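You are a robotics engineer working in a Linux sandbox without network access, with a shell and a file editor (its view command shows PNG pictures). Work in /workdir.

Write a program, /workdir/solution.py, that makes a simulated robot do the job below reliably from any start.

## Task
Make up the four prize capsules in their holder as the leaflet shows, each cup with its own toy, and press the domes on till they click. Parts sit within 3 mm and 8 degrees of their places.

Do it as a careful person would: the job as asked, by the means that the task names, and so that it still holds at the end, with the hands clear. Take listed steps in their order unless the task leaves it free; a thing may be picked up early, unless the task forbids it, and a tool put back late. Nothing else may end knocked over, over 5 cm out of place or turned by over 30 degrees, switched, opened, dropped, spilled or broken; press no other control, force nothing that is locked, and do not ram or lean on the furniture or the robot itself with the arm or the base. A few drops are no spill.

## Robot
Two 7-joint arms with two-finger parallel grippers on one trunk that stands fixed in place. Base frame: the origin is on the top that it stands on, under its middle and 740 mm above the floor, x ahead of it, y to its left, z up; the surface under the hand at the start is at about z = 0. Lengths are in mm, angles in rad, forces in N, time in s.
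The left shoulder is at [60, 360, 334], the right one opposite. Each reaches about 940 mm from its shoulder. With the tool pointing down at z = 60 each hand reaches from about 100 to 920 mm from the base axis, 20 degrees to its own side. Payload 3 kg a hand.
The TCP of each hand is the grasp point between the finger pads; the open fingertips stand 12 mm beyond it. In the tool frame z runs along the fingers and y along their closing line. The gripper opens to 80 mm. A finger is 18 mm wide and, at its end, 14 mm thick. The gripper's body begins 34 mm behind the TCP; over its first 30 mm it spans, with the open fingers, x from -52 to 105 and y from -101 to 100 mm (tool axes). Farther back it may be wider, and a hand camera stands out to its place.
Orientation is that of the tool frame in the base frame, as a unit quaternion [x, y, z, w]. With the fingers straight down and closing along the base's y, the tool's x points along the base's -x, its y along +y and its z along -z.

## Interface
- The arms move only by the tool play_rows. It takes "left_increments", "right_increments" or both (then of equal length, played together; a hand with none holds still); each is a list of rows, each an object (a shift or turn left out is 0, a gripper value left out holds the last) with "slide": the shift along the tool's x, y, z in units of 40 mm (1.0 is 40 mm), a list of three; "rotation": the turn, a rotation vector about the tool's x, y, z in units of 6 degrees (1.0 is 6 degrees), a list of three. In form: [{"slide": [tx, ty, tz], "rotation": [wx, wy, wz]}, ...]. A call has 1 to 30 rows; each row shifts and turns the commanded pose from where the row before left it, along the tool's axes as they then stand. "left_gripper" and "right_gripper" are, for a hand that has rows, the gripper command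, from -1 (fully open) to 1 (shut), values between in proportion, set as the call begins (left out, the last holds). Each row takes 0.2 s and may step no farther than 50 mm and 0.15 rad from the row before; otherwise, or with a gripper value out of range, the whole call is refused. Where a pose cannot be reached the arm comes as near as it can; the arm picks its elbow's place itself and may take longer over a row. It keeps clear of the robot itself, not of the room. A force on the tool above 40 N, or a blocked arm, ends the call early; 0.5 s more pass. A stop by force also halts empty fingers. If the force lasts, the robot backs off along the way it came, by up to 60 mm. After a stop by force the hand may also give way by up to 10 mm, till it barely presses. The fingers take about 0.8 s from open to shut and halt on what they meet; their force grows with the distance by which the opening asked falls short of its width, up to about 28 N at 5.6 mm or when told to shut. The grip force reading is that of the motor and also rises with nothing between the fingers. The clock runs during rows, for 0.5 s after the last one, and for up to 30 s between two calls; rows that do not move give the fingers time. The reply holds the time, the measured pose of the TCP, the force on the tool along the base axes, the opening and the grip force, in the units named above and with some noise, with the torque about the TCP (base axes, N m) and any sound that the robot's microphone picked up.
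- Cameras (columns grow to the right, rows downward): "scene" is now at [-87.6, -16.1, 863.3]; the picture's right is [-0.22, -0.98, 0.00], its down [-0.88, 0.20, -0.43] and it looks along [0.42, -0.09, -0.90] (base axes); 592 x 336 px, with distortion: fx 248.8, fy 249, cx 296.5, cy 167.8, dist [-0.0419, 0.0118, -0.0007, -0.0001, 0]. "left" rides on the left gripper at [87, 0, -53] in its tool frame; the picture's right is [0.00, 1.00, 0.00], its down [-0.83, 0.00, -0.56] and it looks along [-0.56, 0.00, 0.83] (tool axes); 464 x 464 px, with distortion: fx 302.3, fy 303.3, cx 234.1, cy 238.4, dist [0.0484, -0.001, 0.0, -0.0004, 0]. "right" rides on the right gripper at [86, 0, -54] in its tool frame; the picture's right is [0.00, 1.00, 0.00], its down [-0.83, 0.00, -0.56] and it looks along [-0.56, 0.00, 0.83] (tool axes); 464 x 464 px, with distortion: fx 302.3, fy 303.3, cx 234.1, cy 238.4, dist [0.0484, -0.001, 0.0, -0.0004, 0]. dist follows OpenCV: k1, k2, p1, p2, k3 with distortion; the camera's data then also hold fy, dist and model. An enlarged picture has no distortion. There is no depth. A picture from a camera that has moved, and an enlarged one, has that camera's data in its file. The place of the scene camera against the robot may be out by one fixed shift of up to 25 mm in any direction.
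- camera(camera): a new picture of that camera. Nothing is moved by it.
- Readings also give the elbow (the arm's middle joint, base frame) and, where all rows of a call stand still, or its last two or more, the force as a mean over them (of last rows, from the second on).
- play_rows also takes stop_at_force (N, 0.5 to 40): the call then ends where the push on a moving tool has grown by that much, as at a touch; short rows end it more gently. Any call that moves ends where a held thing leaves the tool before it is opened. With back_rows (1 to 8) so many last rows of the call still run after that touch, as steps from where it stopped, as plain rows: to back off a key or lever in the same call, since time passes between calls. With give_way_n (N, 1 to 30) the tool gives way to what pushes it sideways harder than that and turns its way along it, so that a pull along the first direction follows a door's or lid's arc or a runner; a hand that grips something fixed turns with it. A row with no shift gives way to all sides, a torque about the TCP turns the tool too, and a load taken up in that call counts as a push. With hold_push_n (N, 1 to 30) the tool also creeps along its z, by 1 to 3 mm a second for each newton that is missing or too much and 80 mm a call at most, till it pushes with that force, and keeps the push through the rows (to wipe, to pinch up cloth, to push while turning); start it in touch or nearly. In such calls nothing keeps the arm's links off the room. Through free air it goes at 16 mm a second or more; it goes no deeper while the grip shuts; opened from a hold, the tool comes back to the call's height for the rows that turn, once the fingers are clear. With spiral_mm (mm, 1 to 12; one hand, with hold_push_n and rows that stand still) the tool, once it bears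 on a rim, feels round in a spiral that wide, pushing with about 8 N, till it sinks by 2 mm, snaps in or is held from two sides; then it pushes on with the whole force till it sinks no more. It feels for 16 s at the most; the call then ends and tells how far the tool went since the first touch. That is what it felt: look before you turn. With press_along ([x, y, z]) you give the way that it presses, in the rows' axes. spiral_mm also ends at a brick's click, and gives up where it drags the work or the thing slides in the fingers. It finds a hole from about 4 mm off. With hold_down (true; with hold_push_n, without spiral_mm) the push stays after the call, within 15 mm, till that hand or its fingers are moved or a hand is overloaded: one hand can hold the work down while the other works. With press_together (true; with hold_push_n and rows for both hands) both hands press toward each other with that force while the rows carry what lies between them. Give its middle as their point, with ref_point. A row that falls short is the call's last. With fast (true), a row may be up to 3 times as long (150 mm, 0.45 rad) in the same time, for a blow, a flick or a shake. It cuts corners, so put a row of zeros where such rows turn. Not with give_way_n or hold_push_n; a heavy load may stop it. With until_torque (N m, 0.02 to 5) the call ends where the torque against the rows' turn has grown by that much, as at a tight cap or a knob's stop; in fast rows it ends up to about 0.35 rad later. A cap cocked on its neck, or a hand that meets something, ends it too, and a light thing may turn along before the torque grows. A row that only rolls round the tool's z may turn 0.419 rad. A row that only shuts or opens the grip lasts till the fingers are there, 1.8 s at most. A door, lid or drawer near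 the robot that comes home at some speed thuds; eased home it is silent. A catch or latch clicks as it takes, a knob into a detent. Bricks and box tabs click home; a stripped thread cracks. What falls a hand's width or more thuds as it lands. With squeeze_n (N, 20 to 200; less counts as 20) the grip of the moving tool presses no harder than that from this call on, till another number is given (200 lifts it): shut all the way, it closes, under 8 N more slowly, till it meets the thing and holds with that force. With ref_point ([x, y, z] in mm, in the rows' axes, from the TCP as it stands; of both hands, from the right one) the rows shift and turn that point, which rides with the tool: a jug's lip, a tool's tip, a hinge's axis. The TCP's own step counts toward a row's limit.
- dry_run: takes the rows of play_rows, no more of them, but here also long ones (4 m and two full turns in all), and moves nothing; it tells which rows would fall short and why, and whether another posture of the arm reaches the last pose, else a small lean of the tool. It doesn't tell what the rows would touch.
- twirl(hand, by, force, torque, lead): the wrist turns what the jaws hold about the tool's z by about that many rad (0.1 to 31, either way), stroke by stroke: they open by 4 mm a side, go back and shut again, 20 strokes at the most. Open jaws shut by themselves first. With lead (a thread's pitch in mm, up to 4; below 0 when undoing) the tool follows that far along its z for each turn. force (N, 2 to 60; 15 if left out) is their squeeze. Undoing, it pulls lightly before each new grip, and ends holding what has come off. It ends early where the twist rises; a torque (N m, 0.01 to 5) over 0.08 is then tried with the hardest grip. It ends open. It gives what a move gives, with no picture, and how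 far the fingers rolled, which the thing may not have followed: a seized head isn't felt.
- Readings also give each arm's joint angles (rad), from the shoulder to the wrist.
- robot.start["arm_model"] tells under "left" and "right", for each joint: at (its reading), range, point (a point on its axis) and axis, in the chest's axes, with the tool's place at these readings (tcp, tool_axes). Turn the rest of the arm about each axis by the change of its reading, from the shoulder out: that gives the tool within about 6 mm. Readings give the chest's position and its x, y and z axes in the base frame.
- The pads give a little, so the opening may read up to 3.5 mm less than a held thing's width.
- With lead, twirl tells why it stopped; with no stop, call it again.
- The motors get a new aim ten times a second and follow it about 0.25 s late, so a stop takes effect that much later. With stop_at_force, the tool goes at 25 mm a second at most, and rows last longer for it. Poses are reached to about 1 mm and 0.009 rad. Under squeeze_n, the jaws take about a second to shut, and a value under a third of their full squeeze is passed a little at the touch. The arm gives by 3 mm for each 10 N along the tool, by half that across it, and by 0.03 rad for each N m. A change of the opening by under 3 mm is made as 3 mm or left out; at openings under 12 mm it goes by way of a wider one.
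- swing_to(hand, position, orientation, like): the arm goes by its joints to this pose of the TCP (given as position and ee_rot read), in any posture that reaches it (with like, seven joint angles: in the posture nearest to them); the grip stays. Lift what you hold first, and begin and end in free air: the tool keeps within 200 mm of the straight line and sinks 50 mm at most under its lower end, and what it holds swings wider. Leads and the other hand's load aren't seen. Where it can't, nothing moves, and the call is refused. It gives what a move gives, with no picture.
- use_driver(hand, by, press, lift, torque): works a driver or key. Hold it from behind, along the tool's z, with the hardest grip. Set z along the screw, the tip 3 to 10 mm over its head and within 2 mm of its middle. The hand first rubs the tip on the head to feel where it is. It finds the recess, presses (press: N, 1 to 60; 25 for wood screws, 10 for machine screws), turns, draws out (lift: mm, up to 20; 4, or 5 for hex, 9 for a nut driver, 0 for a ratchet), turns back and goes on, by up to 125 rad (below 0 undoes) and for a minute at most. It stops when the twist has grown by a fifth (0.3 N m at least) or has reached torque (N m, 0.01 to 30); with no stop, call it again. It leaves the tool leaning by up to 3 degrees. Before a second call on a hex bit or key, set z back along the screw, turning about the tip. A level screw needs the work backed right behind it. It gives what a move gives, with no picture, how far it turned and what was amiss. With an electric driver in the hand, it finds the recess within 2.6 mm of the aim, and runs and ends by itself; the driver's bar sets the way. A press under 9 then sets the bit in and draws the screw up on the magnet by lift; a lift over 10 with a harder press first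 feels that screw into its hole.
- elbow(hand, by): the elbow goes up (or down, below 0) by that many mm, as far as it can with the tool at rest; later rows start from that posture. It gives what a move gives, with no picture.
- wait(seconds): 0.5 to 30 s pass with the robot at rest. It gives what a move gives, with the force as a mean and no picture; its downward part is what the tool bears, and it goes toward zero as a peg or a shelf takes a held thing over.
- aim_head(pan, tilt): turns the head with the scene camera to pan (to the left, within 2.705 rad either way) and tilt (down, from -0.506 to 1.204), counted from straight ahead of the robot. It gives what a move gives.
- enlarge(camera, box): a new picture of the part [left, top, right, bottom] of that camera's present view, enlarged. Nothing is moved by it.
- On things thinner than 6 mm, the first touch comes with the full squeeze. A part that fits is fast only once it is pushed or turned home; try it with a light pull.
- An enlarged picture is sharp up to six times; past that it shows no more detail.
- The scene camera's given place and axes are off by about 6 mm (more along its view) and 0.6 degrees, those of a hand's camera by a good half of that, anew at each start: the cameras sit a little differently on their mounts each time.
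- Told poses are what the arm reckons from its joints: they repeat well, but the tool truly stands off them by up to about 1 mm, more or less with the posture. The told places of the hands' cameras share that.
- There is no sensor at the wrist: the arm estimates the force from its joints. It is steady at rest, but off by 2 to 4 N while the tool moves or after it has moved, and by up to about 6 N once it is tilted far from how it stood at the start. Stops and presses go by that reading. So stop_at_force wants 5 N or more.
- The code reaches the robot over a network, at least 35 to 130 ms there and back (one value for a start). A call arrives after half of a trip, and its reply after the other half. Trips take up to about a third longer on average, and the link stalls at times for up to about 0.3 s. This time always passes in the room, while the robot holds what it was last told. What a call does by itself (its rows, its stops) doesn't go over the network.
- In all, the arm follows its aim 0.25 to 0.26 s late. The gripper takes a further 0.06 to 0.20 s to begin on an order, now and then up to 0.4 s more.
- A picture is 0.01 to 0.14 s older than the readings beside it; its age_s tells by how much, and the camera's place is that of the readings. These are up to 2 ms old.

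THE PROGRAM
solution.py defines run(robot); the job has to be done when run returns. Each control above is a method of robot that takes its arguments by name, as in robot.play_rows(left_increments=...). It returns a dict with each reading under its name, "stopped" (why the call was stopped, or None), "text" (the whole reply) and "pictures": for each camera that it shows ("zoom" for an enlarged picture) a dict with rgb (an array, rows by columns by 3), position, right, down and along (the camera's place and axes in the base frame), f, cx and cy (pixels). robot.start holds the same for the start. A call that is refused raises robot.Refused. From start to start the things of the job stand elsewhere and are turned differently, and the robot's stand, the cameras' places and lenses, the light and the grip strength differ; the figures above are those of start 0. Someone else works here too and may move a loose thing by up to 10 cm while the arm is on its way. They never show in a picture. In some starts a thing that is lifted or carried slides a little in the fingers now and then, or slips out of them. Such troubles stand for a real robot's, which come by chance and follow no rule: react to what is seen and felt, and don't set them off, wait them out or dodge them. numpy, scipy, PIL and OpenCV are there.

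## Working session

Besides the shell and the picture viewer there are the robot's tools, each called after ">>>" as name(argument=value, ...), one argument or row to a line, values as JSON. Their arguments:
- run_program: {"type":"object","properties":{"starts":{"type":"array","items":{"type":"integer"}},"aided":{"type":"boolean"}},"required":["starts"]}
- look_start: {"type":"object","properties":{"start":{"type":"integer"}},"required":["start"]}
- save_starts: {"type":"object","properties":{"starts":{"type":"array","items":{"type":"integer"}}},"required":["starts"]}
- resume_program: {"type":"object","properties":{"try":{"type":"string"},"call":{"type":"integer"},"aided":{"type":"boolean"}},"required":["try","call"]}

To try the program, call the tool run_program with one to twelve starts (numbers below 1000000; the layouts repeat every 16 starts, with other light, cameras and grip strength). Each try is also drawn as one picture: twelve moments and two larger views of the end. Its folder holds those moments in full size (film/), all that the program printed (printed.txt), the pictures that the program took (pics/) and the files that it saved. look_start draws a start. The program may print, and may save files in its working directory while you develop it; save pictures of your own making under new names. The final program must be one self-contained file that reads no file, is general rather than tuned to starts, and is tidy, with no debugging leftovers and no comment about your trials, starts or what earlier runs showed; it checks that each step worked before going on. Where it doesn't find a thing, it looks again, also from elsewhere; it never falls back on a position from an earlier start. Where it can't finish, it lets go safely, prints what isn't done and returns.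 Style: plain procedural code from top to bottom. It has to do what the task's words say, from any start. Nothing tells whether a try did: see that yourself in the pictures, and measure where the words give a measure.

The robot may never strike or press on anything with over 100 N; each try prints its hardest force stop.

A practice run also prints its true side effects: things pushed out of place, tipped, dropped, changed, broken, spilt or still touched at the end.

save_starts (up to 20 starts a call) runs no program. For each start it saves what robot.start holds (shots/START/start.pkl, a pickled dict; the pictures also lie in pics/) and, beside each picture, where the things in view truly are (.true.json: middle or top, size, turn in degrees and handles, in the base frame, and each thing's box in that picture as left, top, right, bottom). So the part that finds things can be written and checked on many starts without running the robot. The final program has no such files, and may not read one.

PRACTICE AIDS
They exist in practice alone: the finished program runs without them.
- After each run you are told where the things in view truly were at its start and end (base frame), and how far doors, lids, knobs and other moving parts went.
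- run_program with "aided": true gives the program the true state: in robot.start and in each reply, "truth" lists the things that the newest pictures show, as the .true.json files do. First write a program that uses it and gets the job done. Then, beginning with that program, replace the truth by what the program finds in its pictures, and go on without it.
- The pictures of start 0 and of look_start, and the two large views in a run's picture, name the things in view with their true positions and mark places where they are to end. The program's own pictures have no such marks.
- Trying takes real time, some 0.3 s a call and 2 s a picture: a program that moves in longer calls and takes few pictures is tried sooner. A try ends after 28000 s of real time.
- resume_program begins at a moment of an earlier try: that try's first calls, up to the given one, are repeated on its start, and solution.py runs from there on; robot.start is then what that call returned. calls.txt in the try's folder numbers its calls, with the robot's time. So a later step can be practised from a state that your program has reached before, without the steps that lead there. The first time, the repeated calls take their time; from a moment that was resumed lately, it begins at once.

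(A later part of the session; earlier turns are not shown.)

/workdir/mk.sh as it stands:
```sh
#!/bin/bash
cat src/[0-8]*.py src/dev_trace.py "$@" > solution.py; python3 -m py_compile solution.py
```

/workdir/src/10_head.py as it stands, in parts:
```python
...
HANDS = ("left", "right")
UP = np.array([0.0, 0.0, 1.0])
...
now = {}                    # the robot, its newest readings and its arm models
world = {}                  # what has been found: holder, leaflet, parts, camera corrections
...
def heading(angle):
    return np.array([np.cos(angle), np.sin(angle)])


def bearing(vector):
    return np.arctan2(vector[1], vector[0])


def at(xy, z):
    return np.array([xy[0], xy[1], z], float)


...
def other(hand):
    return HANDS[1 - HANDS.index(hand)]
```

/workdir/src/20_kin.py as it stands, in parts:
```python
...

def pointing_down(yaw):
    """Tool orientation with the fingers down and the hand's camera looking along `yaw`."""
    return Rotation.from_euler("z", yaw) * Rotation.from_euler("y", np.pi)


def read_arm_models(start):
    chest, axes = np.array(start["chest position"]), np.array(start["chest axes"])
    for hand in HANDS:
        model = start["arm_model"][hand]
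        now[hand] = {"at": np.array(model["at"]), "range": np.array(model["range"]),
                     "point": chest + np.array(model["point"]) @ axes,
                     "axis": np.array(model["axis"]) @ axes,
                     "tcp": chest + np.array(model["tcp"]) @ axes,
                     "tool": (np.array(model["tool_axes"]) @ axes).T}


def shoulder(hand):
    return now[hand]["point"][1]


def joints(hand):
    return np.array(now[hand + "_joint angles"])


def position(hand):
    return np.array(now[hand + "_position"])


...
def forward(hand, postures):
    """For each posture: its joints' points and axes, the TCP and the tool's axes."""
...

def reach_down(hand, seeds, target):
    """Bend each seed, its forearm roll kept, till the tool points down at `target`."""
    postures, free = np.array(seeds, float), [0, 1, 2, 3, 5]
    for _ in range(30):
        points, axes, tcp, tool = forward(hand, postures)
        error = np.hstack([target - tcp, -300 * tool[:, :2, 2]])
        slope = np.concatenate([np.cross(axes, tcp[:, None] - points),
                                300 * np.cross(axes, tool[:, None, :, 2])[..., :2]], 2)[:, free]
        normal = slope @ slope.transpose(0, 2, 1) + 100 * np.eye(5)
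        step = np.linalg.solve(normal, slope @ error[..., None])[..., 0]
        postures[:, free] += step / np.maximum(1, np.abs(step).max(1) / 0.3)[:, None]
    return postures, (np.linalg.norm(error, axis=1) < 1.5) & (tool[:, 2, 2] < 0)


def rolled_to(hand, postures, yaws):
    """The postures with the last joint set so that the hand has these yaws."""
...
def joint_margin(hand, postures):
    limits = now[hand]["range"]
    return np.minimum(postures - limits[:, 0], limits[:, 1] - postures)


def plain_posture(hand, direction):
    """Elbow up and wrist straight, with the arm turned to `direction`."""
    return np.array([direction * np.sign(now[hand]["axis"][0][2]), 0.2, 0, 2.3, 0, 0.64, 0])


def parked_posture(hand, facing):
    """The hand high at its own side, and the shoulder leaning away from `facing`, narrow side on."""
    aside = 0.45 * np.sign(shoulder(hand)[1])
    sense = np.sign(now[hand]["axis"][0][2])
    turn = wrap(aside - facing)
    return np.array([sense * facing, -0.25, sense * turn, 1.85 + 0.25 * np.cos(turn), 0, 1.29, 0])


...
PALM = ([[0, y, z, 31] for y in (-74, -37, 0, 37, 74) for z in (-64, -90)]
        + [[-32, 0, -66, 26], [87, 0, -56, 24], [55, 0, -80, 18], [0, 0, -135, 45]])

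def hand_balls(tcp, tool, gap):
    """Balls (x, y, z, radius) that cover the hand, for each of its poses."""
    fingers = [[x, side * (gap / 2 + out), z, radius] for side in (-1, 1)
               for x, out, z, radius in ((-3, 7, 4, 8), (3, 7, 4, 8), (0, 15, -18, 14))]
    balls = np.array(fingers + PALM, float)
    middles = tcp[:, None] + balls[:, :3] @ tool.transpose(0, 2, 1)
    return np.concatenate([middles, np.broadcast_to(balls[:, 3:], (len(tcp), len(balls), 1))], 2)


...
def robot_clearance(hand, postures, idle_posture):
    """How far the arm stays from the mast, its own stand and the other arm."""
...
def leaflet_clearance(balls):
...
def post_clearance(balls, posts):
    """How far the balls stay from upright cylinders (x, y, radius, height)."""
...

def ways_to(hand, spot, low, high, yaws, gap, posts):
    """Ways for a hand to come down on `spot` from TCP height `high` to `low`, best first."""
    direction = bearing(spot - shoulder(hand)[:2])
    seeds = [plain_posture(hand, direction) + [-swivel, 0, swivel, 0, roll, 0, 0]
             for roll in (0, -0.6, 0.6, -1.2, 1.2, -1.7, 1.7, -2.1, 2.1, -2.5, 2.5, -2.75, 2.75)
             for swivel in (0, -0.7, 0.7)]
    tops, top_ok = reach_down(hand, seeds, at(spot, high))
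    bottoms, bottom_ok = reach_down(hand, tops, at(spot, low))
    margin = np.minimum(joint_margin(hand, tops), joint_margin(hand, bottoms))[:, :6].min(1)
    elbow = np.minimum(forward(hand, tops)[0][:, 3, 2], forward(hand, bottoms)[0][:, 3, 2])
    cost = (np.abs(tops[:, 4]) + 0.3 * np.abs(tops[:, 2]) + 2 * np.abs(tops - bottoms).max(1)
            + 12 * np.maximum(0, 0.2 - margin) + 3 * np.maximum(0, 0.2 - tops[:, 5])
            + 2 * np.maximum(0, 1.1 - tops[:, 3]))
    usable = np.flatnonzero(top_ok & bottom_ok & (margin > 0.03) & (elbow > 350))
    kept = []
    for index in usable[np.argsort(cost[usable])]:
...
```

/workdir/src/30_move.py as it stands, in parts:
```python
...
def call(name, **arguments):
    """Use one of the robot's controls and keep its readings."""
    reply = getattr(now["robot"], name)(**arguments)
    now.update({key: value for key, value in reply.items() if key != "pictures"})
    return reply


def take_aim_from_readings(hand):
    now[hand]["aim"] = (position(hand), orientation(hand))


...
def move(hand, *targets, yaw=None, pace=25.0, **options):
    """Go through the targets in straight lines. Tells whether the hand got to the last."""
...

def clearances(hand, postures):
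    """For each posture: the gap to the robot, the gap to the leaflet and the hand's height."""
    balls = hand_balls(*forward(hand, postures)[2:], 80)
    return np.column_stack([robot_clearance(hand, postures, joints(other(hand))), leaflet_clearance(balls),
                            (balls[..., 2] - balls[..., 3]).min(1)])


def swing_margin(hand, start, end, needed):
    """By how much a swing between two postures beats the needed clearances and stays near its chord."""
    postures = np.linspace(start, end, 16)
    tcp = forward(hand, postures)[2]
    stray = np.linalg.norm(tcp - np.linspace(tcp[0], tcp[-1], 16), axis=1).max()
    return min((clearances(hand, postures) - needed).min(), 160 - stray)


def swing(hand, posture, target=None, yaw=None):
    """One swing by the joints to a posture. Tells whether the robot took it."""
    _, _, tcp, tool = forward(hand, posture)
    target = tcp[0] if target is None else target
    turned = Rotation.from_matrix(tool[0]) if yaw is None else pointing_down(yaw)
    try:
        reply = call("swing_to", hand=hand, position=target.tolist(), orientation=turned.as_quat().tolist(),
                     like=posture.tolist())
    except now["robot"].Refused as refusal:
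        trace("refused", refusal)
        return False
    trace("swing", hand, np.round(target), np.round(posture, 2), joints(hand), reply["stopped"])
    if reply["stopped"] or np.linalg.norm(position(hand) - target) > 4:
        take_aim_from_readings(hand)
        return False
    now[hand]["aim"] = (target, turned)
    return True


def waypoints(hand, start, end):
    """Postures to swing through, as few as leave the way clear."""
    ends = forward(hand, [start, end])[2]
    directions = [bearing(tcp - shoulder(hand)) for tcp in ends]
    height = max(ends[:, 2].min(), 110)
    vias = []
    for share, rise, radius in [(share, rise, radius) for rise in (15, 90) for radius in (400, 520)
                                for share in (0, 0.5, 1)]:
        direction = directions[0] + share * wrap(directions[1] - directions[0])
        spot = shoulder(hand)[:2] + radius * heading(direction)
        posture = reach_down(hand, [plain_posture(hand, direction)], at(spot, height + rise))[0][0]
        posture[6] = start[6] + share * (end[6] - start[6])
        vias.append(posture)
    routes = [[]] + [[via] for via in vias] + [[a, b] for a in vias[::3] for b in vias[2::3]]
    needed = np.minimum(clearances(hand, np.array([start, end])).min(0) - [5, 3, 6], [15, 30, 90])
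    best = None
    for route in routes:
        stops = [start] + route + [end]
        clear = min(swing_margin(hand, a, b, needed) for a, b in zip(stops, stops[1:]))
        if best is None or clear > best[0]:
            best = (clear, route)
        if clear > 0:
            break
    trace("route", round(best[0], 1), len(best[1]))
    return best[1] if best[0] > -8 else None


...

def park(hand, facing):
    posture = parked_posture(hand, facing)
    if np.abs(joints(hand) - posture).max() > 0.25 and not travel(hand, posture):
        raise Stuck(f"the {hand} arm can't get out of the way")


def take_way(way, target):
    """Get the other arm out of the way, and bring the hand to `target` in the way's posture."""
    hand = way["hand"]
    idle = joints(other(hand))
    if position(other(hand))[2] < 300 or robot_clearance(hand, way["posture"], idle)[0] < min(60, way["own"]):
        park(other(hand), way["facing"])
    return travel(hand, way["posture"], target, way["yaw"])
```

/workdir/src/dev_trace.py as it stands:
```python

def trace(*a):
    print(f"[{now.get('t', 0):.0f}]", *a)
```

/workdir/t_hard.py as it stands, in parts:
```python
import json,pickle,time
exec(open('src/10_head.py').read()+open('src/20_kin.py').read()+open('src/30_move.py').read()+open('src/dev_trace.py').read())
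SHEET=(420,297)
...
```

View /workdir/runs/010_start0/pics/007_scene.png

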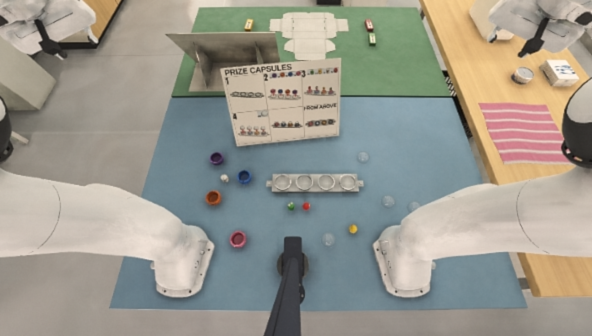

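```bash
cd /workdir; python3 - <<'EOF'
import re
s=open('src/20_kin.py').read()
s=s.replace('''def pointing_down(yaw):
    """Tool orientation with the fingers down and the hand's camera looking along `yaw`."""
    return Rotation.from_euler("z", yaw) * Rotation.from_euler("y", np.pi)
''','''def pointing_down(yaw, lean=0.0):
    """Tool orientation with the fingers down, or leaning, and the camera looking along `yaw`."""
    return Rotation.from_euler("z", yaw) * Rotation.from_euler("y", np.pi - lean)
''')
s=s.replace('''def reach_down(hand, seeds, target):
    """Bend each seed, its forearm roll kept, till the tool points down at `target`."""''','''def reach_down(hand, seeds, target, slant=(0, 0)):
    """Bend each seed, its forearm roll kept, till the tool points down at `target` with this slant."""''')
s=s.replace("error = np.hstack([target - tcp, -300 * tool[:, :2, 2]])","error = np.hstack([target - tcp, 300 * (slant - tool[:, :2, 2])])")
i=s.index('def ways_to')
s=s[:i]+'''def ways_to(hand, spot, low, high, yaws, gap, posts, lean=0.0):
    """Ways for a hand to come down on `spot` from TCP height `high` to `low`, best first.

    With a lean the fingers point that far away from the shoulder, or toward it below 0.
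    """
    direction = bearing(spot - shoulder(hand)[:2])
    slant = np.sin(lean) * heading(direction)
    if lean:
        yaws = np.array([direction, direction + np.pi])
    seeds = [plain_posture(hand, direction) + [-swivel, 0, swivel, 0, roll, 0, 0]
             for roll in (0, -0.6, 0.6, -1.2, 1.2, -1.7, 1.7, -2.1, 2.1, -2.5, 2.5, -2.7, 2.7)
             for swivel in (0, -0.7, 0.7)]
    tops, top_ok = reach_down(hand, seeds, at(spot, high), slant)
    bottoms, bottom_ok = reach_down(hand, tops, at(spot, low), slant)
    margin = np.minimum(joint_margin(hand, tops), joint_margin(hand, bottoms))[:, :6].min(1)
    elbow = np.minimum(forward(hand, tops)[0][:, 3, 2], forward(hand, bottoms)[0][:, 3, 2])
    cost = (np.abs(tops[:, 4]) + 0.3 * np.abs(tops[:, 2]) + 2 * np.abs(tops - bottoms).max(1)
            + 12 * np.maximum(0, 0.2 - margin) + 3 * np.maximum(0, 0.2 - tops[:, 5])
            + 2 * np.maximum(0, 1.1 - tops[:, 3]))
    usable = np.flatnonzero(top_ok & bottom_ok & (margin > 0.03) & (elbow > 350))
    kept = []
    for index in usable[np.argsort(cost[usable])]:
        if len(kept) < 6 and all(np.abs(tops[index] - tops[k]).max() > 0.2 for k in kept):
            kept.append(index)
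    facing = bearing(spot - shoulder(other(hand))[:2])
    idle = parked_posture(other(hand), facing)
    ways = []
    for index in kept:
        top, bottom = (rolled_to(hand, np.tile(q[index], (len(yaws), 1)), yaws) for q in (tops, bottoms))
        roll = np.minimum(joint_margin(hand, top), joint_margin(hand, bottom))[:, 6]
        own = np.minimum(robot_clearance(hand, top, idle), robot_clearance(hand, bottom, idle))
        balls = hand_balls(*forward(hand, bottom)[2:], gap)
        sheet, things = leaflet_clearance(balls), post_clearance(balls, posts)
        total = (cost[index] + 3 * np.maximum(0, 0.6 - roll) + 0.06 * np.maximum(0, 45 - own)
                 + 0.05 * np.maximum(0, 40 - sheet) + 0.25 * np.maximum(0, 10 - things))
        fits = (roll > 0.15) & (np.abs(top[:, 6] - bottom[:, 6]) < 2) & (own > -10) & (sheet > 5) & (things > 0)
        ways += [{"hand": hand, "yaw": yaws[k], "lean": lean * np.cos(yaws[k] - direction), "high": high,
                  "posture": top[k], "facing": facing, "cost": total[k], "own": own[k]}
                 for k in np.flatnonzero(fits)]
    return sorted(ways, key=lambda way: way["cost"])
'''
open('src/20_kin.py','w').write(s)
EOF
cat > t_lean.py <<'EOF'
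import json,pickle,time
exec(open('src/10_head.py').read()+open('src/20_kin.py').read())
SHEET=(420,297)
np.set_printoptions(precision=2,suppress=True,linewidth=160)
s=pickle.load(open(f'shots/0/start.pkl','rb')); now.update(s); read_arm_models(s)
print(pointing_down(0,0.2).as_matrix())
Y=np.radians(np.arange(-180,180,15))
for spot in ((193,-434),(284,-431),(262,-409),(282,-512),(340,-482),(194,-335),(82,-117),(44,148),(69,217),(110,47),(81,93),(170,-470),(180,-560),(100,0),(467,-677),(20,-150),(20,-220)):
    print(spot)
    for h in HANDS:
        out=[]
        for high,lean in ((90,0),(62,0),(62,.2),(62,.4),(62,-.2),(62,-.4)):
            W=ways_to(h,np.array(spot,float),14,high,Y,68,[],lean)
            out.append(f"{high}/{lean}: {W[0]['cost']:.1f} j5={W[0]['posture'][4]:.1f} o{W[0]['own']:.0f}" if W else '-')
        print('   ',h,' | '.join(out))
EOF
python3 t_lean.py
```

```text
[[-0.98  0.    0.2 ]
 [ 0.    1.    0.  ]
 [-0.2   0.   -0.98]]
(193, -434)
    left - | - | - | - | - | -
    right - | 62/0: 8.2 j5=2.7 o20 | - | - | 62/-0.2: 6.7 j5=2.7 o28 | 62/-0.4: 7.5 j5=-2.7 o43
(284, -431)
    left - | - | - | 62/0.4: 1.0 j5=-0.6 o44 | - | -
    right 90/0: 6.5 j5=2.5 o78 | 62/0: 5.1 j5=2.5 o99 | 62/0.2: 4.3 j5=2.7 o55 | - | 62/-0.2: 6.5 j5=-2.7 o111 | 62/-0.4: 1.9 j5=0.0 o73
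(262, -409)
    left - | - | 62/0.2: 1.7 j5=0.0 o21 | 62/0.4: 2.0 j5=0.0 o15 | - | -
    right 90/0: 7.1 j5=2.7 o51 | 62/0: 5.3 j5=2.5 o71 | 62/0.2: 8.1 j5=2.7 o-2 | - | 62/-0.2: 5.9 j5=-2.7 o84 | 62/-0.4: 4.7 j5=1.2 o25
(282, -512)
    left - | - | - | - | - | -
    right 90/0: 6.2 j5=2.7 o124 | 62/0: 5.0 j5=2.5 o124 | 62/0.2: 3.8 j5=-2.5 o91 | 62/0.4: 6.6 j5=2.7 o8 | 62/-0.2: 2.2 j5=0.0 o73 | 62/-0.4: 0.6 j5=0.0 o107
(340, -482)
    left - | - | - | - | - | -
    right 90/0: 6.3 j5=-2.7 o170 | 62/0: 2.7 j5=0.0 o71 | 62/0.2: 4.1 j5=-2.5 o141 | 62/0.4: 3.8 j5=2.5 o42 | 62/-0.2: 0.9 j5=0.0 o105 | 62/-0.4: 0.3 j5=0.0 o143
(194, -335)
    left 90/0: 3.6 j5=-0.6 o2 | 62/0: 3.0 j5=0.0 o-1 | - | - | - | -
    right - | - | - | - | 62/-0.2: 7.7 j5=2.7 o12 | 62/-0.4: 8.0 j5=-2.7 o27
(82, -117)
    left 90/0: 4.2 j5=-1.2 o15 | 62/0: 3.9 j5=-1.2 o15 | 62/0.2: 3.8 j5=-1.2 o21 | 62/0.4: 6.7 j5=-2.5 o-5 | 62/-0.2: 3.1 j5=-1.2 o26 | 62/-0.4: 1.7 j5=-0.6 o36
    right 90/0: 7.3 j5=-2.5 o30 | 62/0: 6.0 j5=-2.5 o30 | 62/0.2: 5.8 j5=-2.5 o16 | - | 62/-0.2: 6.1 j5=-1.2 o18 | 62/-0.4: 4.1 j5=0.0 o3
(44, 148)
    left 90/0: 10.9 j5=-2.5 o-5 | 62/0: 7.4 j5=-2.1 o45 | 62/0.2: 7.2 j5=-2.7 o8 | - | - | -
    right 90/0: 5.2 j5=-1.2 o-5 | 62/0: 4.9 j5=-1.2 o-5 | 62/0.2: 5.1 j5=-1.7 o3 | - | 62/-0.2: 3.6 j5=-0.6 o5 | 62/-0.4: 3.2 j5=-0.6 o10
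(69, 217)
    left - | 62/0: 9.3 j5=2.7 o10 | - | - | 62/-0.2: 7.4 j5=-2.7 o18 | 62/-0.4: 10.4 j5=-2.7 o-10
    right 90/0: 3.4 j5=-0.6 o10 | 62/0: 3.2 j5=-0.6 o10 | 62/0.2: 3.4 j5=-1.2 o19 | 62/0.4: 4.7 j5=-1.2 o9 | - | -
(110, 47)
    left 90/0: 4.4 j5=0.0 o11 | 62/0: 4.2 j5=0.0 o11 | - | 62/0.4: 6.6 j5=-2.5 o-6 | - | -
    right 90/0: 4.4 j5=-0.6 o11 | 62/0: 3.6 j5=-0.6 o11 | - | - | 62/-0.2: 4.1 j5=-0.6 o2 | 62/-0.4: 3.2 j5=-0.6 o14
(81, 93)
    left 90/0: 8.1 j5=-2.5 o18 | 62/0: 6.6 j5=-2.5 o18 | 62/0.2: 6.3 j5=-2.5 o4 | 62/0.4: 6.8 j5=-2.7 o6 | 62/-0.2: 5.1 j5=0.0 o-3 | -
    right 90/0: 4.3 j5=-1.2 o15 | 62/0: 3.9 j5=-1.2 o15 | 62/0.2: 4.9 j5=-0.6 o-9 | - | 62/-0.2: 3.6 j5=-1.2 o17 | 62/-0.4: 2.2 j5=-1.2 o39
(170, -470)
    left - | - | - | - | - | -
    right - | 62/0: 7.9 j5=2.7 o23 | - | - | 62/-0.2: 6.4 j5=2.5 o31 | 62/-0.4: 7.4 j5=2.7 o46
(180, -560)
    left - | - | - | - | - | -
    right 90/0: 6.6 j5=2.5 o63 | 62/0: 5.1 j5=2.5 o63 | 62/0.2: 4.3 j5=2.7 o51 | - | 62/-0.2: 6.5 j5=-2.7 o109 | 62/-0.4: 1.9 j5=0.0 o71
(100, 0)
    left 90/0: 3.9 j5=0.0 o-10 | 62/0: 3.8 j5=0.0 o-10 | - | - | - | -
    right 90/0: 3.9 j5=0.0 o-10 | 62/0: 3.8 j5=0.0 o-10 | - | - | - | -
(467, -677)
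    left - | - | - | - | - | -
    right 90/0: 0.4 j5=0.0 o249 | 62/0: 0.3 j5=0.0 o252 | 62/0.2: 0.6 j5=0.0 o222 | 62/0.4: 1.6 j5=0.0 o199 | 62/-0.2: 0.2 j5=0.0 o267 | 62/-0.4: 0.2 j5=0.0 o267
(20, -150)
    left - | - | - | - | 62/-0.2: 3.8 j5=-0.6 o2 | 62/-0.4: 2.8 j5=-0.6 o16
    right - | 62/0: 9.0 j5=2.1 o16 | 62/0.2: 7.2 j5=-2.7 o6 | - | - | -
(20, -220)
    left 90/0: 3.2 j5=-0.6 o13 | 62/0: 2.9 j5=-0.6 o13 | 62/0.2: 4.1 j5=-1.2 o9 | 62/0.4: 4.5 j5=-1.7 o18 | 62/-0.2: 4.1 j5=-0.6 o-6 | -
    right - | 62/0: 8.9 j5=2.7 o13 | - | - | 62/-0.2: 7.9 j5=2.5 o13 | -
```

```bash
cd /workdir; python3 - <<'EOF'
s=open('src/20_kin.py').read()
s=s.replace('''def pointing_down(yaw, lean=0.0):
    """Tool orientation with the fingers down, or leaning, and the camera looking along `yaw`."""
    return Rotation.from_euler("z", yaw) * Rotation.from_euler("y", np.pi - lean)
''','''def pointing_down(yaw):
    """Tool orientation with the fingers down and the hand's camera looking along `yaw`."""
    return Rotation.from_euler("z", yaw) * Rotation.from_euler("y", np.pi)
''')
s=s.replace('''def reach_down(hand, seeds, target, slant=(0, 0)):
    """Bend each seed, its forearm roll kept, till the tool points down at `target` with this slant."""''','''def reach_down(hand, seeds, target):
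    """Bend each seed, its forearm roll kept, till the tool points down at `target`."""''')
s=s.replace("300 * (slant - tool[:, :2, 2])","-300 * tool[:, :2, 2]")
s=s.replace('''def ways_to(hand, spot, low, high, yaws, gap, posts, lean=0.0):
    """Ways for a hand to come down on `spot` from TCP height `high` to `low`, best first.

    With a lean the fingers point that far away from the shoulder, or toward it below 0.
    """
    direction = bearing(spot - shoulder(hand)[:2])
    slant = np.sin(lean) * heading(direction)
    if lean:
        yaws = np.array([direction, direction + np.pi])
''','''def ways_to(hand, spot, low, high, yaws, gap, posts):
    """Ways for a hand to come down on `spot` from TCP height `high` to `low`, best first."""
    direction = bearing(spot - shoulder(hand)[:2])
''')
s=s.replace("at(spot, high), slant)","at(spot, high))").replace("at(spot, low), slant)","at(spot, low))")
s=s.replace('''        ways += [{"hand": hand, "yaw": yaws[k], "lean": lean * np.cos(yaws[k] - direction), "high": high,
                  "posture": top[k], "facing": facing, "cost": total[k], "own": own[k]}
                 for k in np.flatnonzero(fits)]''','''        ways += [{"hand": hand, "target": at(spot, high), "yaw": yaws[k], "posture": top[k],
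                  "facing": facing, "cost": total[k], "own": own[k]} for k in np.flatnonzero(fits)]''')
s=s.replace('''def hand_balls(tcp, tool, gap):
    """Balls (x, y, z, radius) that cover the hand, for each of its poses."""''','''def hand_balls(tcp, tool, gap, load=0.0):
    """Balls (x, y, z, radius) that cover the hand and a load that hangs so far below the TCP."""''')
s=s.replace("balls = np.array(fingers + PALM, float)","balls = np.array(fingers + PALM + [[0, 0, load - 26, 26]] * bool(load), float)")
s=s.replace('''"tool": (np.array(model["tool_axes"]) @ axes).T}''','''"tool": (np.array(model["tool_axes"]) @ axes).T, "load": 0.0}''')
open('src/20_kin.py','w').write(s)

s=open('src/30_move.py').read()
i=s.index('def clearances'); j=s.index('def swing(')
s=s[:i]+'''def clearances(hand, postures):
    """For each posture: the gaps to the robot, to the leaflet and to what stands on the table."""
    balls = hand_balls(*forward(hand, postures)[2:], 80, now[hand]["load"])
    return np.column_stack([robot_clearance(hand, postures, joints(other(hand))), leaflet_clearance(balls),
                            post_clearance(balls, skyline())])


def swing_margin(hand, start, end, needed):
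    """By how much a swing between two postures beats the needed gaps and keeps near its chord."""
    postures = np.linspace(start, end, 14)
    tcp = forward(hand, postures)[2]
    stray = np.linalg.norm(tcp - np.linspace(tcp[0], tcp[-1], 14), axis=1).max()
    sag = tcp[[0, -1], 2].min() - tcp[:, 2].min()
    return min((clearances(hand, postures) - needed).min(), 160 - stray, 40 - sag)


'''+s[j:]
i=s.index('def waypoints'); j=s.index('def park(')
s=s[:i]+'''def halfway_postures(hand, start, end, needed):
    """Clear postures about midway between two others, and how far out of the way each is."""
    ends, seed = forward(hand, [start, end])[2], (start + end) / 2
    outward = at(heading(bearing(ends.mean(0) - shoulder(hand))), 0)
    offsets = np.array([out * outward + rise * UP for rise in (4, 25, 80, 170) for out in (0, 50, -70, 130, -170)])
    postures, found = reach_down(hand, np.tile(seed, (len(offsets), 1)), ends.mean(0) + offsets)
    found &= (joint_margin(hand, postures).min(1) > 0.02) & ((clearances(hand, postures) - needed).min(1) > 0)
    return postures[found], np.linalg.norm(offsets[found] * [0.5, 0.5, 1], axis=1)


def route(hand, start, end, needed, splits=3):
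    """The postures to swing through, as few and as low as leave the way clear; None if there are none."""
    if swing_margin(hand, start, end, needed) > 0:
        return [end]
    if not splits:
        return None
    middles, detours = halfway_postures(hand, start, end, needed)
    scores = [min(swing_margin(hand, start, middle, needed), swing_margin(hand, middle, end, needed), 0)
              - 0.15 * detour for middle, detour in zip(middles, detours)]
    for index in np.argsort(scores)[::-1][:2]:
        first = route(hand, start, middles[index], needed, splits - 1)
        second = first and route(hand, middles[index], end, needed, splits - 1)
        if second:
            return first + second
    return None


def travel(hand, posture, target=None, yaw=None):
    """Swing along a clear route to a posture. Tells whether the hand got there."""
    ends = np.array([joints(hand), posture])
    needed = np.minimum(clearances(hand, ends).min(0) - [6, 3, 4], [15, 30, 15])
    stops = route(hand, *ends, needed)
    trace("route", stops and len(stops), np.round(needed))
    return bool(stops) and all(swing(hand, via) for via in stops[:-1]) and swing(hand, posture, target, yaw)


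'''+s[j:]
s=s.replace('def take_way(way, target):','def take_way(way):').replace('''bring the hand to `target` in the way's posture."""''','''bring the hand to the way's target in its posture."""''').replace('return travel(hand, way["posture"], target, way["yaw"])','return travel(hand, way["posture"], way["target"], way["yaw"])')
open('src/30_move.py','w').write(s)
EOF
cat > t_route.py <<'EOF'
import json,pickle,time,sys
exec(open('src/10_head.py').read()+open('src/20_kin.py').read()+open('src/30_move.py').read())
SHEET=(420,297)
np.set_printoptions(precision=2,suppress=True,linewidth=160)
log=[]
def trace(*a):
    if a[0]=='route': log.append(a[1])
def swing(hand,posture,target=None,yaw=None):
    now[hand+'_joint angles']=posture; now[hand+'_position']=forward(hand,posture)[2][0]; log.append(f"z{now[hand+'_position'][2]:.0f}"); return True
def skyline(): return SKY
Y=np.radians(np.arange(-180,180,15))
for i in map(int,sys.argv[1:]):
    s=pickle.load(open(f'shots/{i}/start.pkl','rb')); now.update(s); read_arm_models(s)
    T=json.load(open(f'shots/{i}/pics/000_scene.true.json'))['things']
    l=[t for t in T if t['name']=='capsule leaflet'][0]; a=np.radians(l['yaw']); ac=at(heading(a),0); back=at(heading(a+np.pi/2),0)
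    world['leaflet']=(at(l['centre'],0)-96*back,ac,back*0.45+UP*0.893)
    seats=[np.array([340,l['centre'][1]-20+d]) for d in (120,40,-40,-120)]
    for h in HANDS: swing(h,parked_posture(h,-0.38*np.sign(shoulder(h)[1])))
    P=[t for t in T if 'leaflet' not in t['name']]
    for kind,low,gap,top,seatlow in (('cup',24,68,38,36),('toy',33,42,52,50),('dome',13.5,68,67,47)):
      SKY=[[0,0,1e4,36]]+[[*q,36,top] for q in seats]
      for k,t in enumerate([t for t in P if kind in t['name']]):
        t0=time.time(); log.clear()
        posts=[[*u['centre'][:2],u['size'][0]/2,u['size'][2]] for u in P if u is not t]
        spot=np.array(t['centre'][:2])
        W=sorted(sum([ways_to(h,spot,low,low+46,Y,gap,posts) for h in HANDS],[]),key=lambda w:w['cost'])
        ok=False
        for w in W[:3]:
            try:
                if take_way(w): ok=True; break
            except Stuck as e: log.append(str(e))
        ok2=False
        if ok:
            h=w['hand']; now[h]['load']=low; log.append('|')
            V=ways_to(h,seats[k],seatlow,low+top+10,Y,gap,[])
            V.sort(key=lambda v:v['cost']+0.3*np.abs(v['posture']-joints(h)).max())
            for v in V[:3]:
                if take_way(v): ok2=True; break
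            now[h]['load']=0
        if not ok2 or None in log or max(x for x in log if isinstance(x,int))>2 or time.time()-t0>3: print(i,kind,spot,len(W),w['hand'],round(w['cost'],1),ok,ok2,log,round(time.time()-t0,1))
EOF
time python3 t_route.py 0 1 2 3 4 5 6 7 8 9 10 11 12 13 14 15
```

```text
0 cup [ 82. 184.] 136 right 2.3 True True [1, 'z406', 4, 'z388', 'z343', 'z252', 'z70', '|', 3, 'z96', 'z88', 'z72'] 0.9
0 cup [391. 300.] 163 right 0.2 True True [4, 'z96', 'z87', 'z159', 'z70', '|', None, 4, 'z169', 'z108', 'z96', 'z72'] 2.0
0 toy [306. 258.] 182 right 0.2 True True [1, 'z79', '|', 4, 'z89', 'z94', 'z91', 'z95'] 0.6
0 dome [  82. -117.] 59 left 3.8 True True [5, 'z99', 'z100', 'z84', 'z76', 'z59', '|', 3, 'z100', 'z99', 'z90'] 0.9
0 dome [ 193. -434.] 36 right 8.2 False False [2, 'z253', 'z407', None, None, None] 0.9
1 toy [ 405. -182.] 206 left 0.2 True True [1, 'z425', 3, 'z270', 'z179', 'z79', '|', 4, 'z89', 'z94', 'z91', 'z95'] 0.8
1 dome [ 284. -431.] 123 right 5.0 False False [None, None, None] 0.9
1 dome [ 395. -591.] 124 right 0.3 True True [2, 'z100', 'z60', '|', 3, 'z79', 'z89', 'z91'] 0.4
2 toy [ 412. -326.] 187 left 0.2 True True [1, 'z427', 3, 'z253', 'z170', 'z79', '|', 1, 'z95'] 0.4
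2 dome [ 262. -409.] 122 right 5.1 True False [1, 'z60', '|', None, None, None] 0.3
2 dome [ 175. -198.] 208 left 0.2 False False [None, "the right arm can't get out of the way", None, "the right arm can't get out of the way", None, "the right arm can't get out of the way"] 0.4
2 dome [448. -25.] 166 left 0.2 False False [None, "the right arm can't get out of the way", None, "the right arm can't get out of the way", None, "the right arm can't get out of the way"] 0.4
2 dome [ 406. -538.] 124 right 0.3 False False [None, None, None] 0.6
3 toy [ 282. -512.] 123 right 5.4 False False [2, 'z256', 'z409', None, None, None] 0.5
3 dome [ 273. -200.] 186 left 0.2 True True [2, 'z261', 'z423', 4, 'z238', 'z153', 'z131', 'z60', '|', 4, 'z73', 'z79', 'z89', 'z91'] 0.9
4 cup [472. 117.] 188 right 0.2 True True [3, 'z273', 'z175', 'z70', '|', 1, 'z72'] 0.4
4 cup [175. 261.] 65 right 2.0 False False [2, 'z251', 'z422', None, None, None] 0.2
4 toy [269. -25.] 207 left 0.3 True True [1, 'z79', '|', 3, 'z89', 'z91', 'z95'] 0.4
4 dome [ 377. -432.] 123 right 1.9 True False [2, 'z255', 'z412', 1, 'z59', '|', None, None, None] 0.9
5 toy [ 194. -335.] 12 left 3.5 True True [2, 'z91', 'z79', '|', 3, 'z91', 'z97', 'z95'] 0.6
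5 dome [ 433. -486.] 123 right 0.3 True True [2, 'z258', 'z413', 1, 'z59', '|', 4, 'z86', 'z105', 'z100', 'z90'] 0.4
5 dome [ 442. -336.] 42 right 0.7 True True [2, 'z257', 'z415', 2, 'z246', 'z60', '|', 4, 'z79', 'z88', 'z89', 'z91'] 0.6
6 cup [377. 467.] 124 left 1.4 True True [1, 'z70', '|', 3, 'z87', 'z96', 'z72'] 0.3
6 cup [432. 145.] 188 right 0.2 True True [4, 'z166', 'z252', 'z342', 'z424', 2, 'z252', 'z70', '|', 1, 'z72'] 0.6
6 dome [115. -72.] 63 left 3.4 True True [4, 'z94', 'z89', 'z79', 'z60', '|', 4, 'z79', 'z89', 'z94', 'z90'] 0.9
7 cup [283. 445.] 122 left 5.3 False False [None, None, None] 0.5
7 cup [449. 266.] 187 right 0.2 True True [3, 'z273', 'z175', 'z70', '|', 2, 'z75', 'z72'] 0.7
7 toy [  90. -152.] 124 left 2.9 False False [2, 'z255', 'z407', None, None, None] 2.4
7 dome [ 284. -253.] 186 left 0.2 True True [2, 'z262', 'z425', None, 4, 'z263', 'z165', 'z137', 'z60', '|', 3, 'z105', 'z100', 'z90'] 1.9
8 cup [146. 130.] 205 right 2.0 True True [4, 'z388', 'z342', 'z252', 'z70', '|', 3, 'z96', 'z88', 'z72'] 0.9
8 dome [ 416. -388.] 123 right 0.5 True True [2, 'z424', 'z414', 1, 'z59', '|', 3, 'z105', 'z100', 'z91'] 0.3
9 toy [87. 92.] 48 right 3.6 True True [5, 'z80', 'z79', 'z83', 'z106', 'z79', '|', 4, 'z89', 'z91', 'z97', 'z95'] 0.9
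9 toy [ 273. -109.] 207 left 0.2 True True [2, 'z261', 'z419', 2, 'z252', 'z79', '|', 4, 'z89', 'z94', 'z91', 'z95'] 0.9
9 dome [ 311. -425.] 125 right 5.0 False False [2, 'z255', 'z411', None, None, None] 0.6
9 dome [ 434. -104.] 75 left 0.6 True True [3, 'z260', 'z164', 'z59', '|', 2, 'z100', 'z90'] 0.5
10 cup [320. 425.] 103 left 5.2 False False [3, 'z201', 'z322', 'z411', None, None, None] 1.5
10 cup [436. 255.] 209 right 0.2 True True [3, 'z321', 'z199', 'z70', '|', 1, 'z72'] 0.4
10 dome [ 173. -211.] 208 left 0.2 True True [2, 'z258', 'z418', 2, 'z241', 'z59', '|', 3, 'z79', 'z89', 'z90'] 0.6
10 dome [ 267. -167.] 207 left 0.2 True True [3, 'z100', 'z84', 'z60', '|', 3, 'z84', 'z100', 'z90'] 0.7
11 cup [ 44. 148.] 83 right 4.9 True True [2, 'z96', 'z70', '|', 4, 'z108', 'z96', 'z88', 'z72'] 0.7
11 dome [209.  58.] 207 right 0.7 True True [2, 'z259', 'z414', 2, 'z245', 'z59', '|', 4, 'z79', 'z88', 'z89', 'z90'] 0.8
11 dome [ 117. -177.] 182 left 1.8 True True [3, 'z89', 'z79', 'z59', '|', 2, 'z79', 'z90'] 0.7
12 cup [435.  86.] 186 right 0.2 True True [1, 'z70', '|', 3, 'z87', 'z96', 'z72'] 0.5
12 cup [110.  47.] 70 right 3.8 True False [2, 'z75', 'z70', '|', None, None, None] 2.2
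12 toy [ 253. -387.] 126 left 1.9 True True [2, 'z274', 'z427', 2, 'z277', 'z79', '|', 3, 'z91', 'z97', 'z95'] 0.7
12 toy [ 264. -124.] 205 left 0.2 True True [1, 'z79', '|', 3, 'z89', 'z91', 'z95'] 0.5
12 toy [185. -26.] 227 right 0.6 True False [3, 'z190', 'z278', 'z411', 2, 'z257', 'z79', '|', None, None, None] 1.4
12 dome [ 455. -288.] 141 left 0.2 True True [2, 'z257', 'z426', 3, 'z260', 'z164', 'z59', '|', 2, 'z100', 'z90'] 0.6
12 dome [ 435. -114.] 186 left 0.2 True True [3, 'z100', 'z84', 'z60', '|', 2, 'z100', 'z90'] 0.6
12 dome [ 160. -190.] 204 left 0.2 True True [1, 'z416', 3, 'z89', 'z79', 'z60', '|', 3, 'z79', 'z89', 'z90'] 0.7
13 cup [81. 93.] 37 right 3.9 True True [4, 'z388', 'z343', 'z252', 'z70', '|', 2, 'z96', 'z72'] 0.7
13 cup [246. 430.] 82 left 5.7 False False [2, 'z244', 'z409', None, None, None] 1.2
13 toy [518. 377.] 52 left 0.9 True True [4, 'z167', 'z127', 'z107', 'z79', '|', 4, 'z98', 'z110', 'z91', 'z95'] 1.0
13 toy [408. 150.] 188 right 0.2 True True [2, 'z263', 'z424', 3, 'z248', 'z167', 'z79', '|', 4, 'z89', 'z94', 'z91', 'z95'] 0.9
13 dome [ 185. -147.] 209 left 0.3 True True [3, 'z89', 'z79', 'z59', '|', 3, 'z79', 'z89', 'z90'] 0.6
14 cup [134. 115.] 123 right 2.0 True True [2, 'z245', 'z410', 4, 'z388', 'z343', 'z252', 'z70', '|', 3, 'z96', 'z88', 'z72'] 0.9
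14 toy [183. -90.] 206 left 1.4 True True [2, 'z91', 'z79', '|', 3, 'z91', 'z97', 'z95'] 0.7
14 dome [ 183. -209.] 209 left 0.2 True True [1, 'z59', '|', 3, 'z79', 'z89', 'z91'] 0.5
14 dome [ 275. -467.] 122 right 5.0 False False [1, 'z409', None, None, None] 1.1
15 cup [ 92. 183.] 140 right 2.0 True True [1, 'z408', 4, 'z88', 'z96', 'z87', 'z70', '|', 3, 'z96', 'z88', 'z72'] 0.8
15 dome [ 251. -258.] 185 left 0.2 True True [2, 'z262', 'z425', 3, 'z242', 'z155', 'z60', '|', 2, 'z100', 'z91'] 0.6
15 dome [ 390. -211.] 206 left 0.2 True True [4, 'z79', 'z101', 'z73', 'z59', '|', 2, 'z100', 'z90'] 0.7
real	1m30.164s
user	1m24.574s
sys	0m5.695s
```

```bash
cd /workdir; python3 - <<'EOF'
s=open('src/20_kin.py').read()
s=s.replace('''def reach_down(hand, seeds, target):
    """Bend each seed, its forearm roll kept, till the tool points down at `target`."""
    postures, free = np.array(seeds, float), [0, 1, 2, 3, 5]
    for _ in range(30):''','''def reach_down(hand, seeds, target, upright=300.0, rounds=30):
    """Bend each seed, its forearm roll kept, till the tool points down at `target`.

    `upright` weighs the tool's lean against the TCP's place.
    """
    postures, free = np.array(seeds, float), [0, 1, 2, 3, 5]
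    for _ in range(rounds):''')
s=s.replace("-300 * tool[:, :2, 2]","-upright * tool[:, :2, 2]").replace("300 * np.cross(axes, tool","upright * np.cross(axes, tool")
open('src/20_kin.py','w').write(s)
s=open('src/30_move.py').read()
s=s.replace('''    postures, found = reach_down(hand, np.tile(seed, (len(offsets), 1)), ends.mean(0) + offsets)
    found &= (joint_margin(hand, postures).min(1) > 0.02) & ((clearances(hand, postures) - needed).min(1) > 0)
    return postures[found], np.linalg.norm(offsets[found] * [0.5, 0.5, 1], axis=1)''','''    postures = reach_down(hand, np.tile(seed, (len(offsets), 1)), ends.mean(0) + offsets, upright=2.0, rounds=6)[0]
    postures = np.clip(postures, *(now[hand]["range"] + [0.03, -0.03]).T)
    clear = (clearances(hand, postures) - needed).min(1) > 0
    return postures[clear], np.linalg.norm(offsets[clear] * [0.5, 0.5, 1], axis=1)''')
open('src/30_move.py','w').write(s)
EOF
sed -i 's/or max(x for x in log if isinstance(x,int))>2 or time.time()-t0>3/or max(x for x in log if isinstance(x,int))>4 or time.time()-t0>3/' t_route.py
(python3 t_route.py 0 1 2 3 4 5 6 7 > /tmp/a.txt &  python3 t_route.py 8 9 10 11 12 13 14 15 > /tmp/b.txt; wait); cat /tmp/a.txt /tmp/b.txt
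```

```text
4 toy [ 256. -126.] 206 left 0.2 False False [None, "the right arm can't get out of the way", None, "the right arm can't get out of the way", None, "the right arm can't get out of the way"] 2.3
4 toy [269. -25.] 207 left 0.3 False False [None, "the right arm can't get out of the way", None, "the right arm can't get out of the way", None, "the right arm can't get out of the way"] 2.3
4 toy [ 239. -208.] 206 left 0.2 False False [None, "the right arm can't get out of the way", None, "the right arm can't get out of the way", None, "the right arm can't get out of the way"] 2.2
13 toy [518. 377.] 52 left 1.0 True True [None, 3, 'z136', 'z132', 'z79', '|', 2, 'z159', 'z95'] 1.8
```

```bash
cd /workdir; cat > t_r2.py <<'EOF'
import sys
sys.argv=['x']
src=open('t_route.py').read()
exec(src.split('for i in map')[0])
_travel=travel
def travel(hand,posture,target=None,yaw=None):
    st=joints(hand); r=_travel(hand,posture,target,yaw)
    if not r:
        print(hand,st,posture,joints(other(hand))); Q=np.linspace(st,posture,10); print(np.hstack([clearances(hand,Q),forward(hand,Q)[2]])); raise SystemExit
    return r
sys.argv=['x','4']
exec('for i in map'+src.split('for i in map')[1])
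EOF
python3 t_r2.py
```

```text
right [-1.75  1.33  1.38  2.92 -1.7   1.29 -1.98] [ 0.87 -0.25 -1.32  1.91  0.    1.29  0.  ] [ 0.71 -0.25 -1.16  1.95  0.    1.29  0.  ]
[[  29.81  109.68    8.    340.1  -294.94   72.  ]
 [  71.55  110.79  -31.    260.79 -318.54   -9.65]
 [  65.32  127.49  -35.95  208.01 -392.16  -47.4 ]
 [  91.53  116.67  -45.    204.49 -485.67  -40.72]
 [ 149.07  123.23  -31.    249.1  -567.09    4.32]
 [ 217.76  163.6     4.72  323.4  -616.42   78.5 ]
 [ 256.12  158.2   119.16  403.05 -630.86  171.11]
 [ 265.98  144.64  212.93  468.45 -622.5   269.57]
 [ 267.31  144.96  306.22  512.34 -610.86  358.26]
 [ 267.31  192.62  359.96  541.65 -611.84  419.12]]
```

```bash
cd /workdir; python3 - <<'EOF'
s=open('src/30_move.py').read()
s=s.replace('''    stops = route(hand, *ends, needed)
''','''    stops = route(hand, *ends, needed)
    for tcp in forward(hand, ends)[2]:
        if not stops:
            direction = bearing(tcp - shoulder(hand))
            spot = shoulder(hand)[:2] + 370 * heading(direction)
            hub = reach_down(hand, [plain_posture(hand, direction)], at(spot, 170))[0][0]
            first, second = route(hand, ends[0], hub, needed), route(hand, hub, ends[1], needed)
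            stops = first and second and first + second
''')
open('src/30_move.py','w').write(s)
import cv2,json
print(cv2.imread('runs/009_start0/pics/109_zoom.png').shape, open('runs/009_start0/pics/109_zoom.json').read())
EOF
python3 t_route.py 4
cat > e8.py <<'EOF'

SHEET=(420,297)
import pickle
def trace(*a): pass
def skyline(): return [[0,0,1e4,280]]
def run(robot):
    now.update(robot.start, robot=robot, snaps=0); read_arm_models(robot.start)
    for h in HANDS: take_aim_from_readings(h)
    for h in HANDS: move(h, at(position(h),390))
    for h in HANDS: park(h, -0.38*np.sign(shoulder(h)[1]))
    call('aim_head',pan=0,tilt=1.1); r=call('camera',camera='scene')
    L={'truth':r['truth'],'scene':r['pictures']['scene'],'tiles':[],'start':{k:v for k,v in robot.start.items() if k!='pictures'}}
    for top in (110,190):
        for left in (100,230,360):
            L['tiles'].append(call('enlarge',camera='scene',box=[left,top,left+150,top+85])['pictures']['zoom'])
    l=[t for t in r['truth'] if t['name']=='capsule leaflet'][0]; b=l['box']
    c=[(b[0]+b[2])/2,(b[1]+b[3])/2]
    L['leaf']=call('enlarge',camera='scene',box=[int(c[0]-85),int(c[1]-50),int(c[0]+85),int(c[1]+50)])['pictures']['zoom']
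    pickle.dump(L,open('log.pkl','wb'))
EOF
./mk.sh e8.py; python3 - <<'EOF'
import json
print(json.load(open('/workdir/shots/0/pics/000_scene.true.json'))['things'][:2])
EOF
```

```text
(464, 464, 3) {"position": [331.1, 128.7, 204.2], "right": [0.3403, -0.9403, 0.0019], "down": [-0.7789, -0.2809, 0.5608], "along": [-0.5267, -0.1923, -0.828], "f": 311.1, "cx": 234.2, "cy": 238.4, "age_s": 0.02}
4 toy [ 256. -126.] 206 left 0.2 True True [5, 'z91', 'z103', 'z125', 'z170', 'z419', 2, 'z254', 'z79', '|', 2, 'z91', 'z95'] 1.4
[{'name': 'pink capsule cup', 'centre': [82.0, 184.0, 13.0], 'size': [52.0, 52.0, 26.0], 'yaw': 34.0, 'tilt': 0, 'foot_top_z': [0.0, 26.0], 'box': [214, 236, 232, 253]}, {'name': 'toy doll', 'centre': [198.0, -45.0, 16.0], 'size': [26.0, 26.0, 31.0], 'yaw': 23.0, 'tilt': 0, 'foot_top_z': [0.0, 31.0], 'box': [280, 193, 288, 202]}]
```

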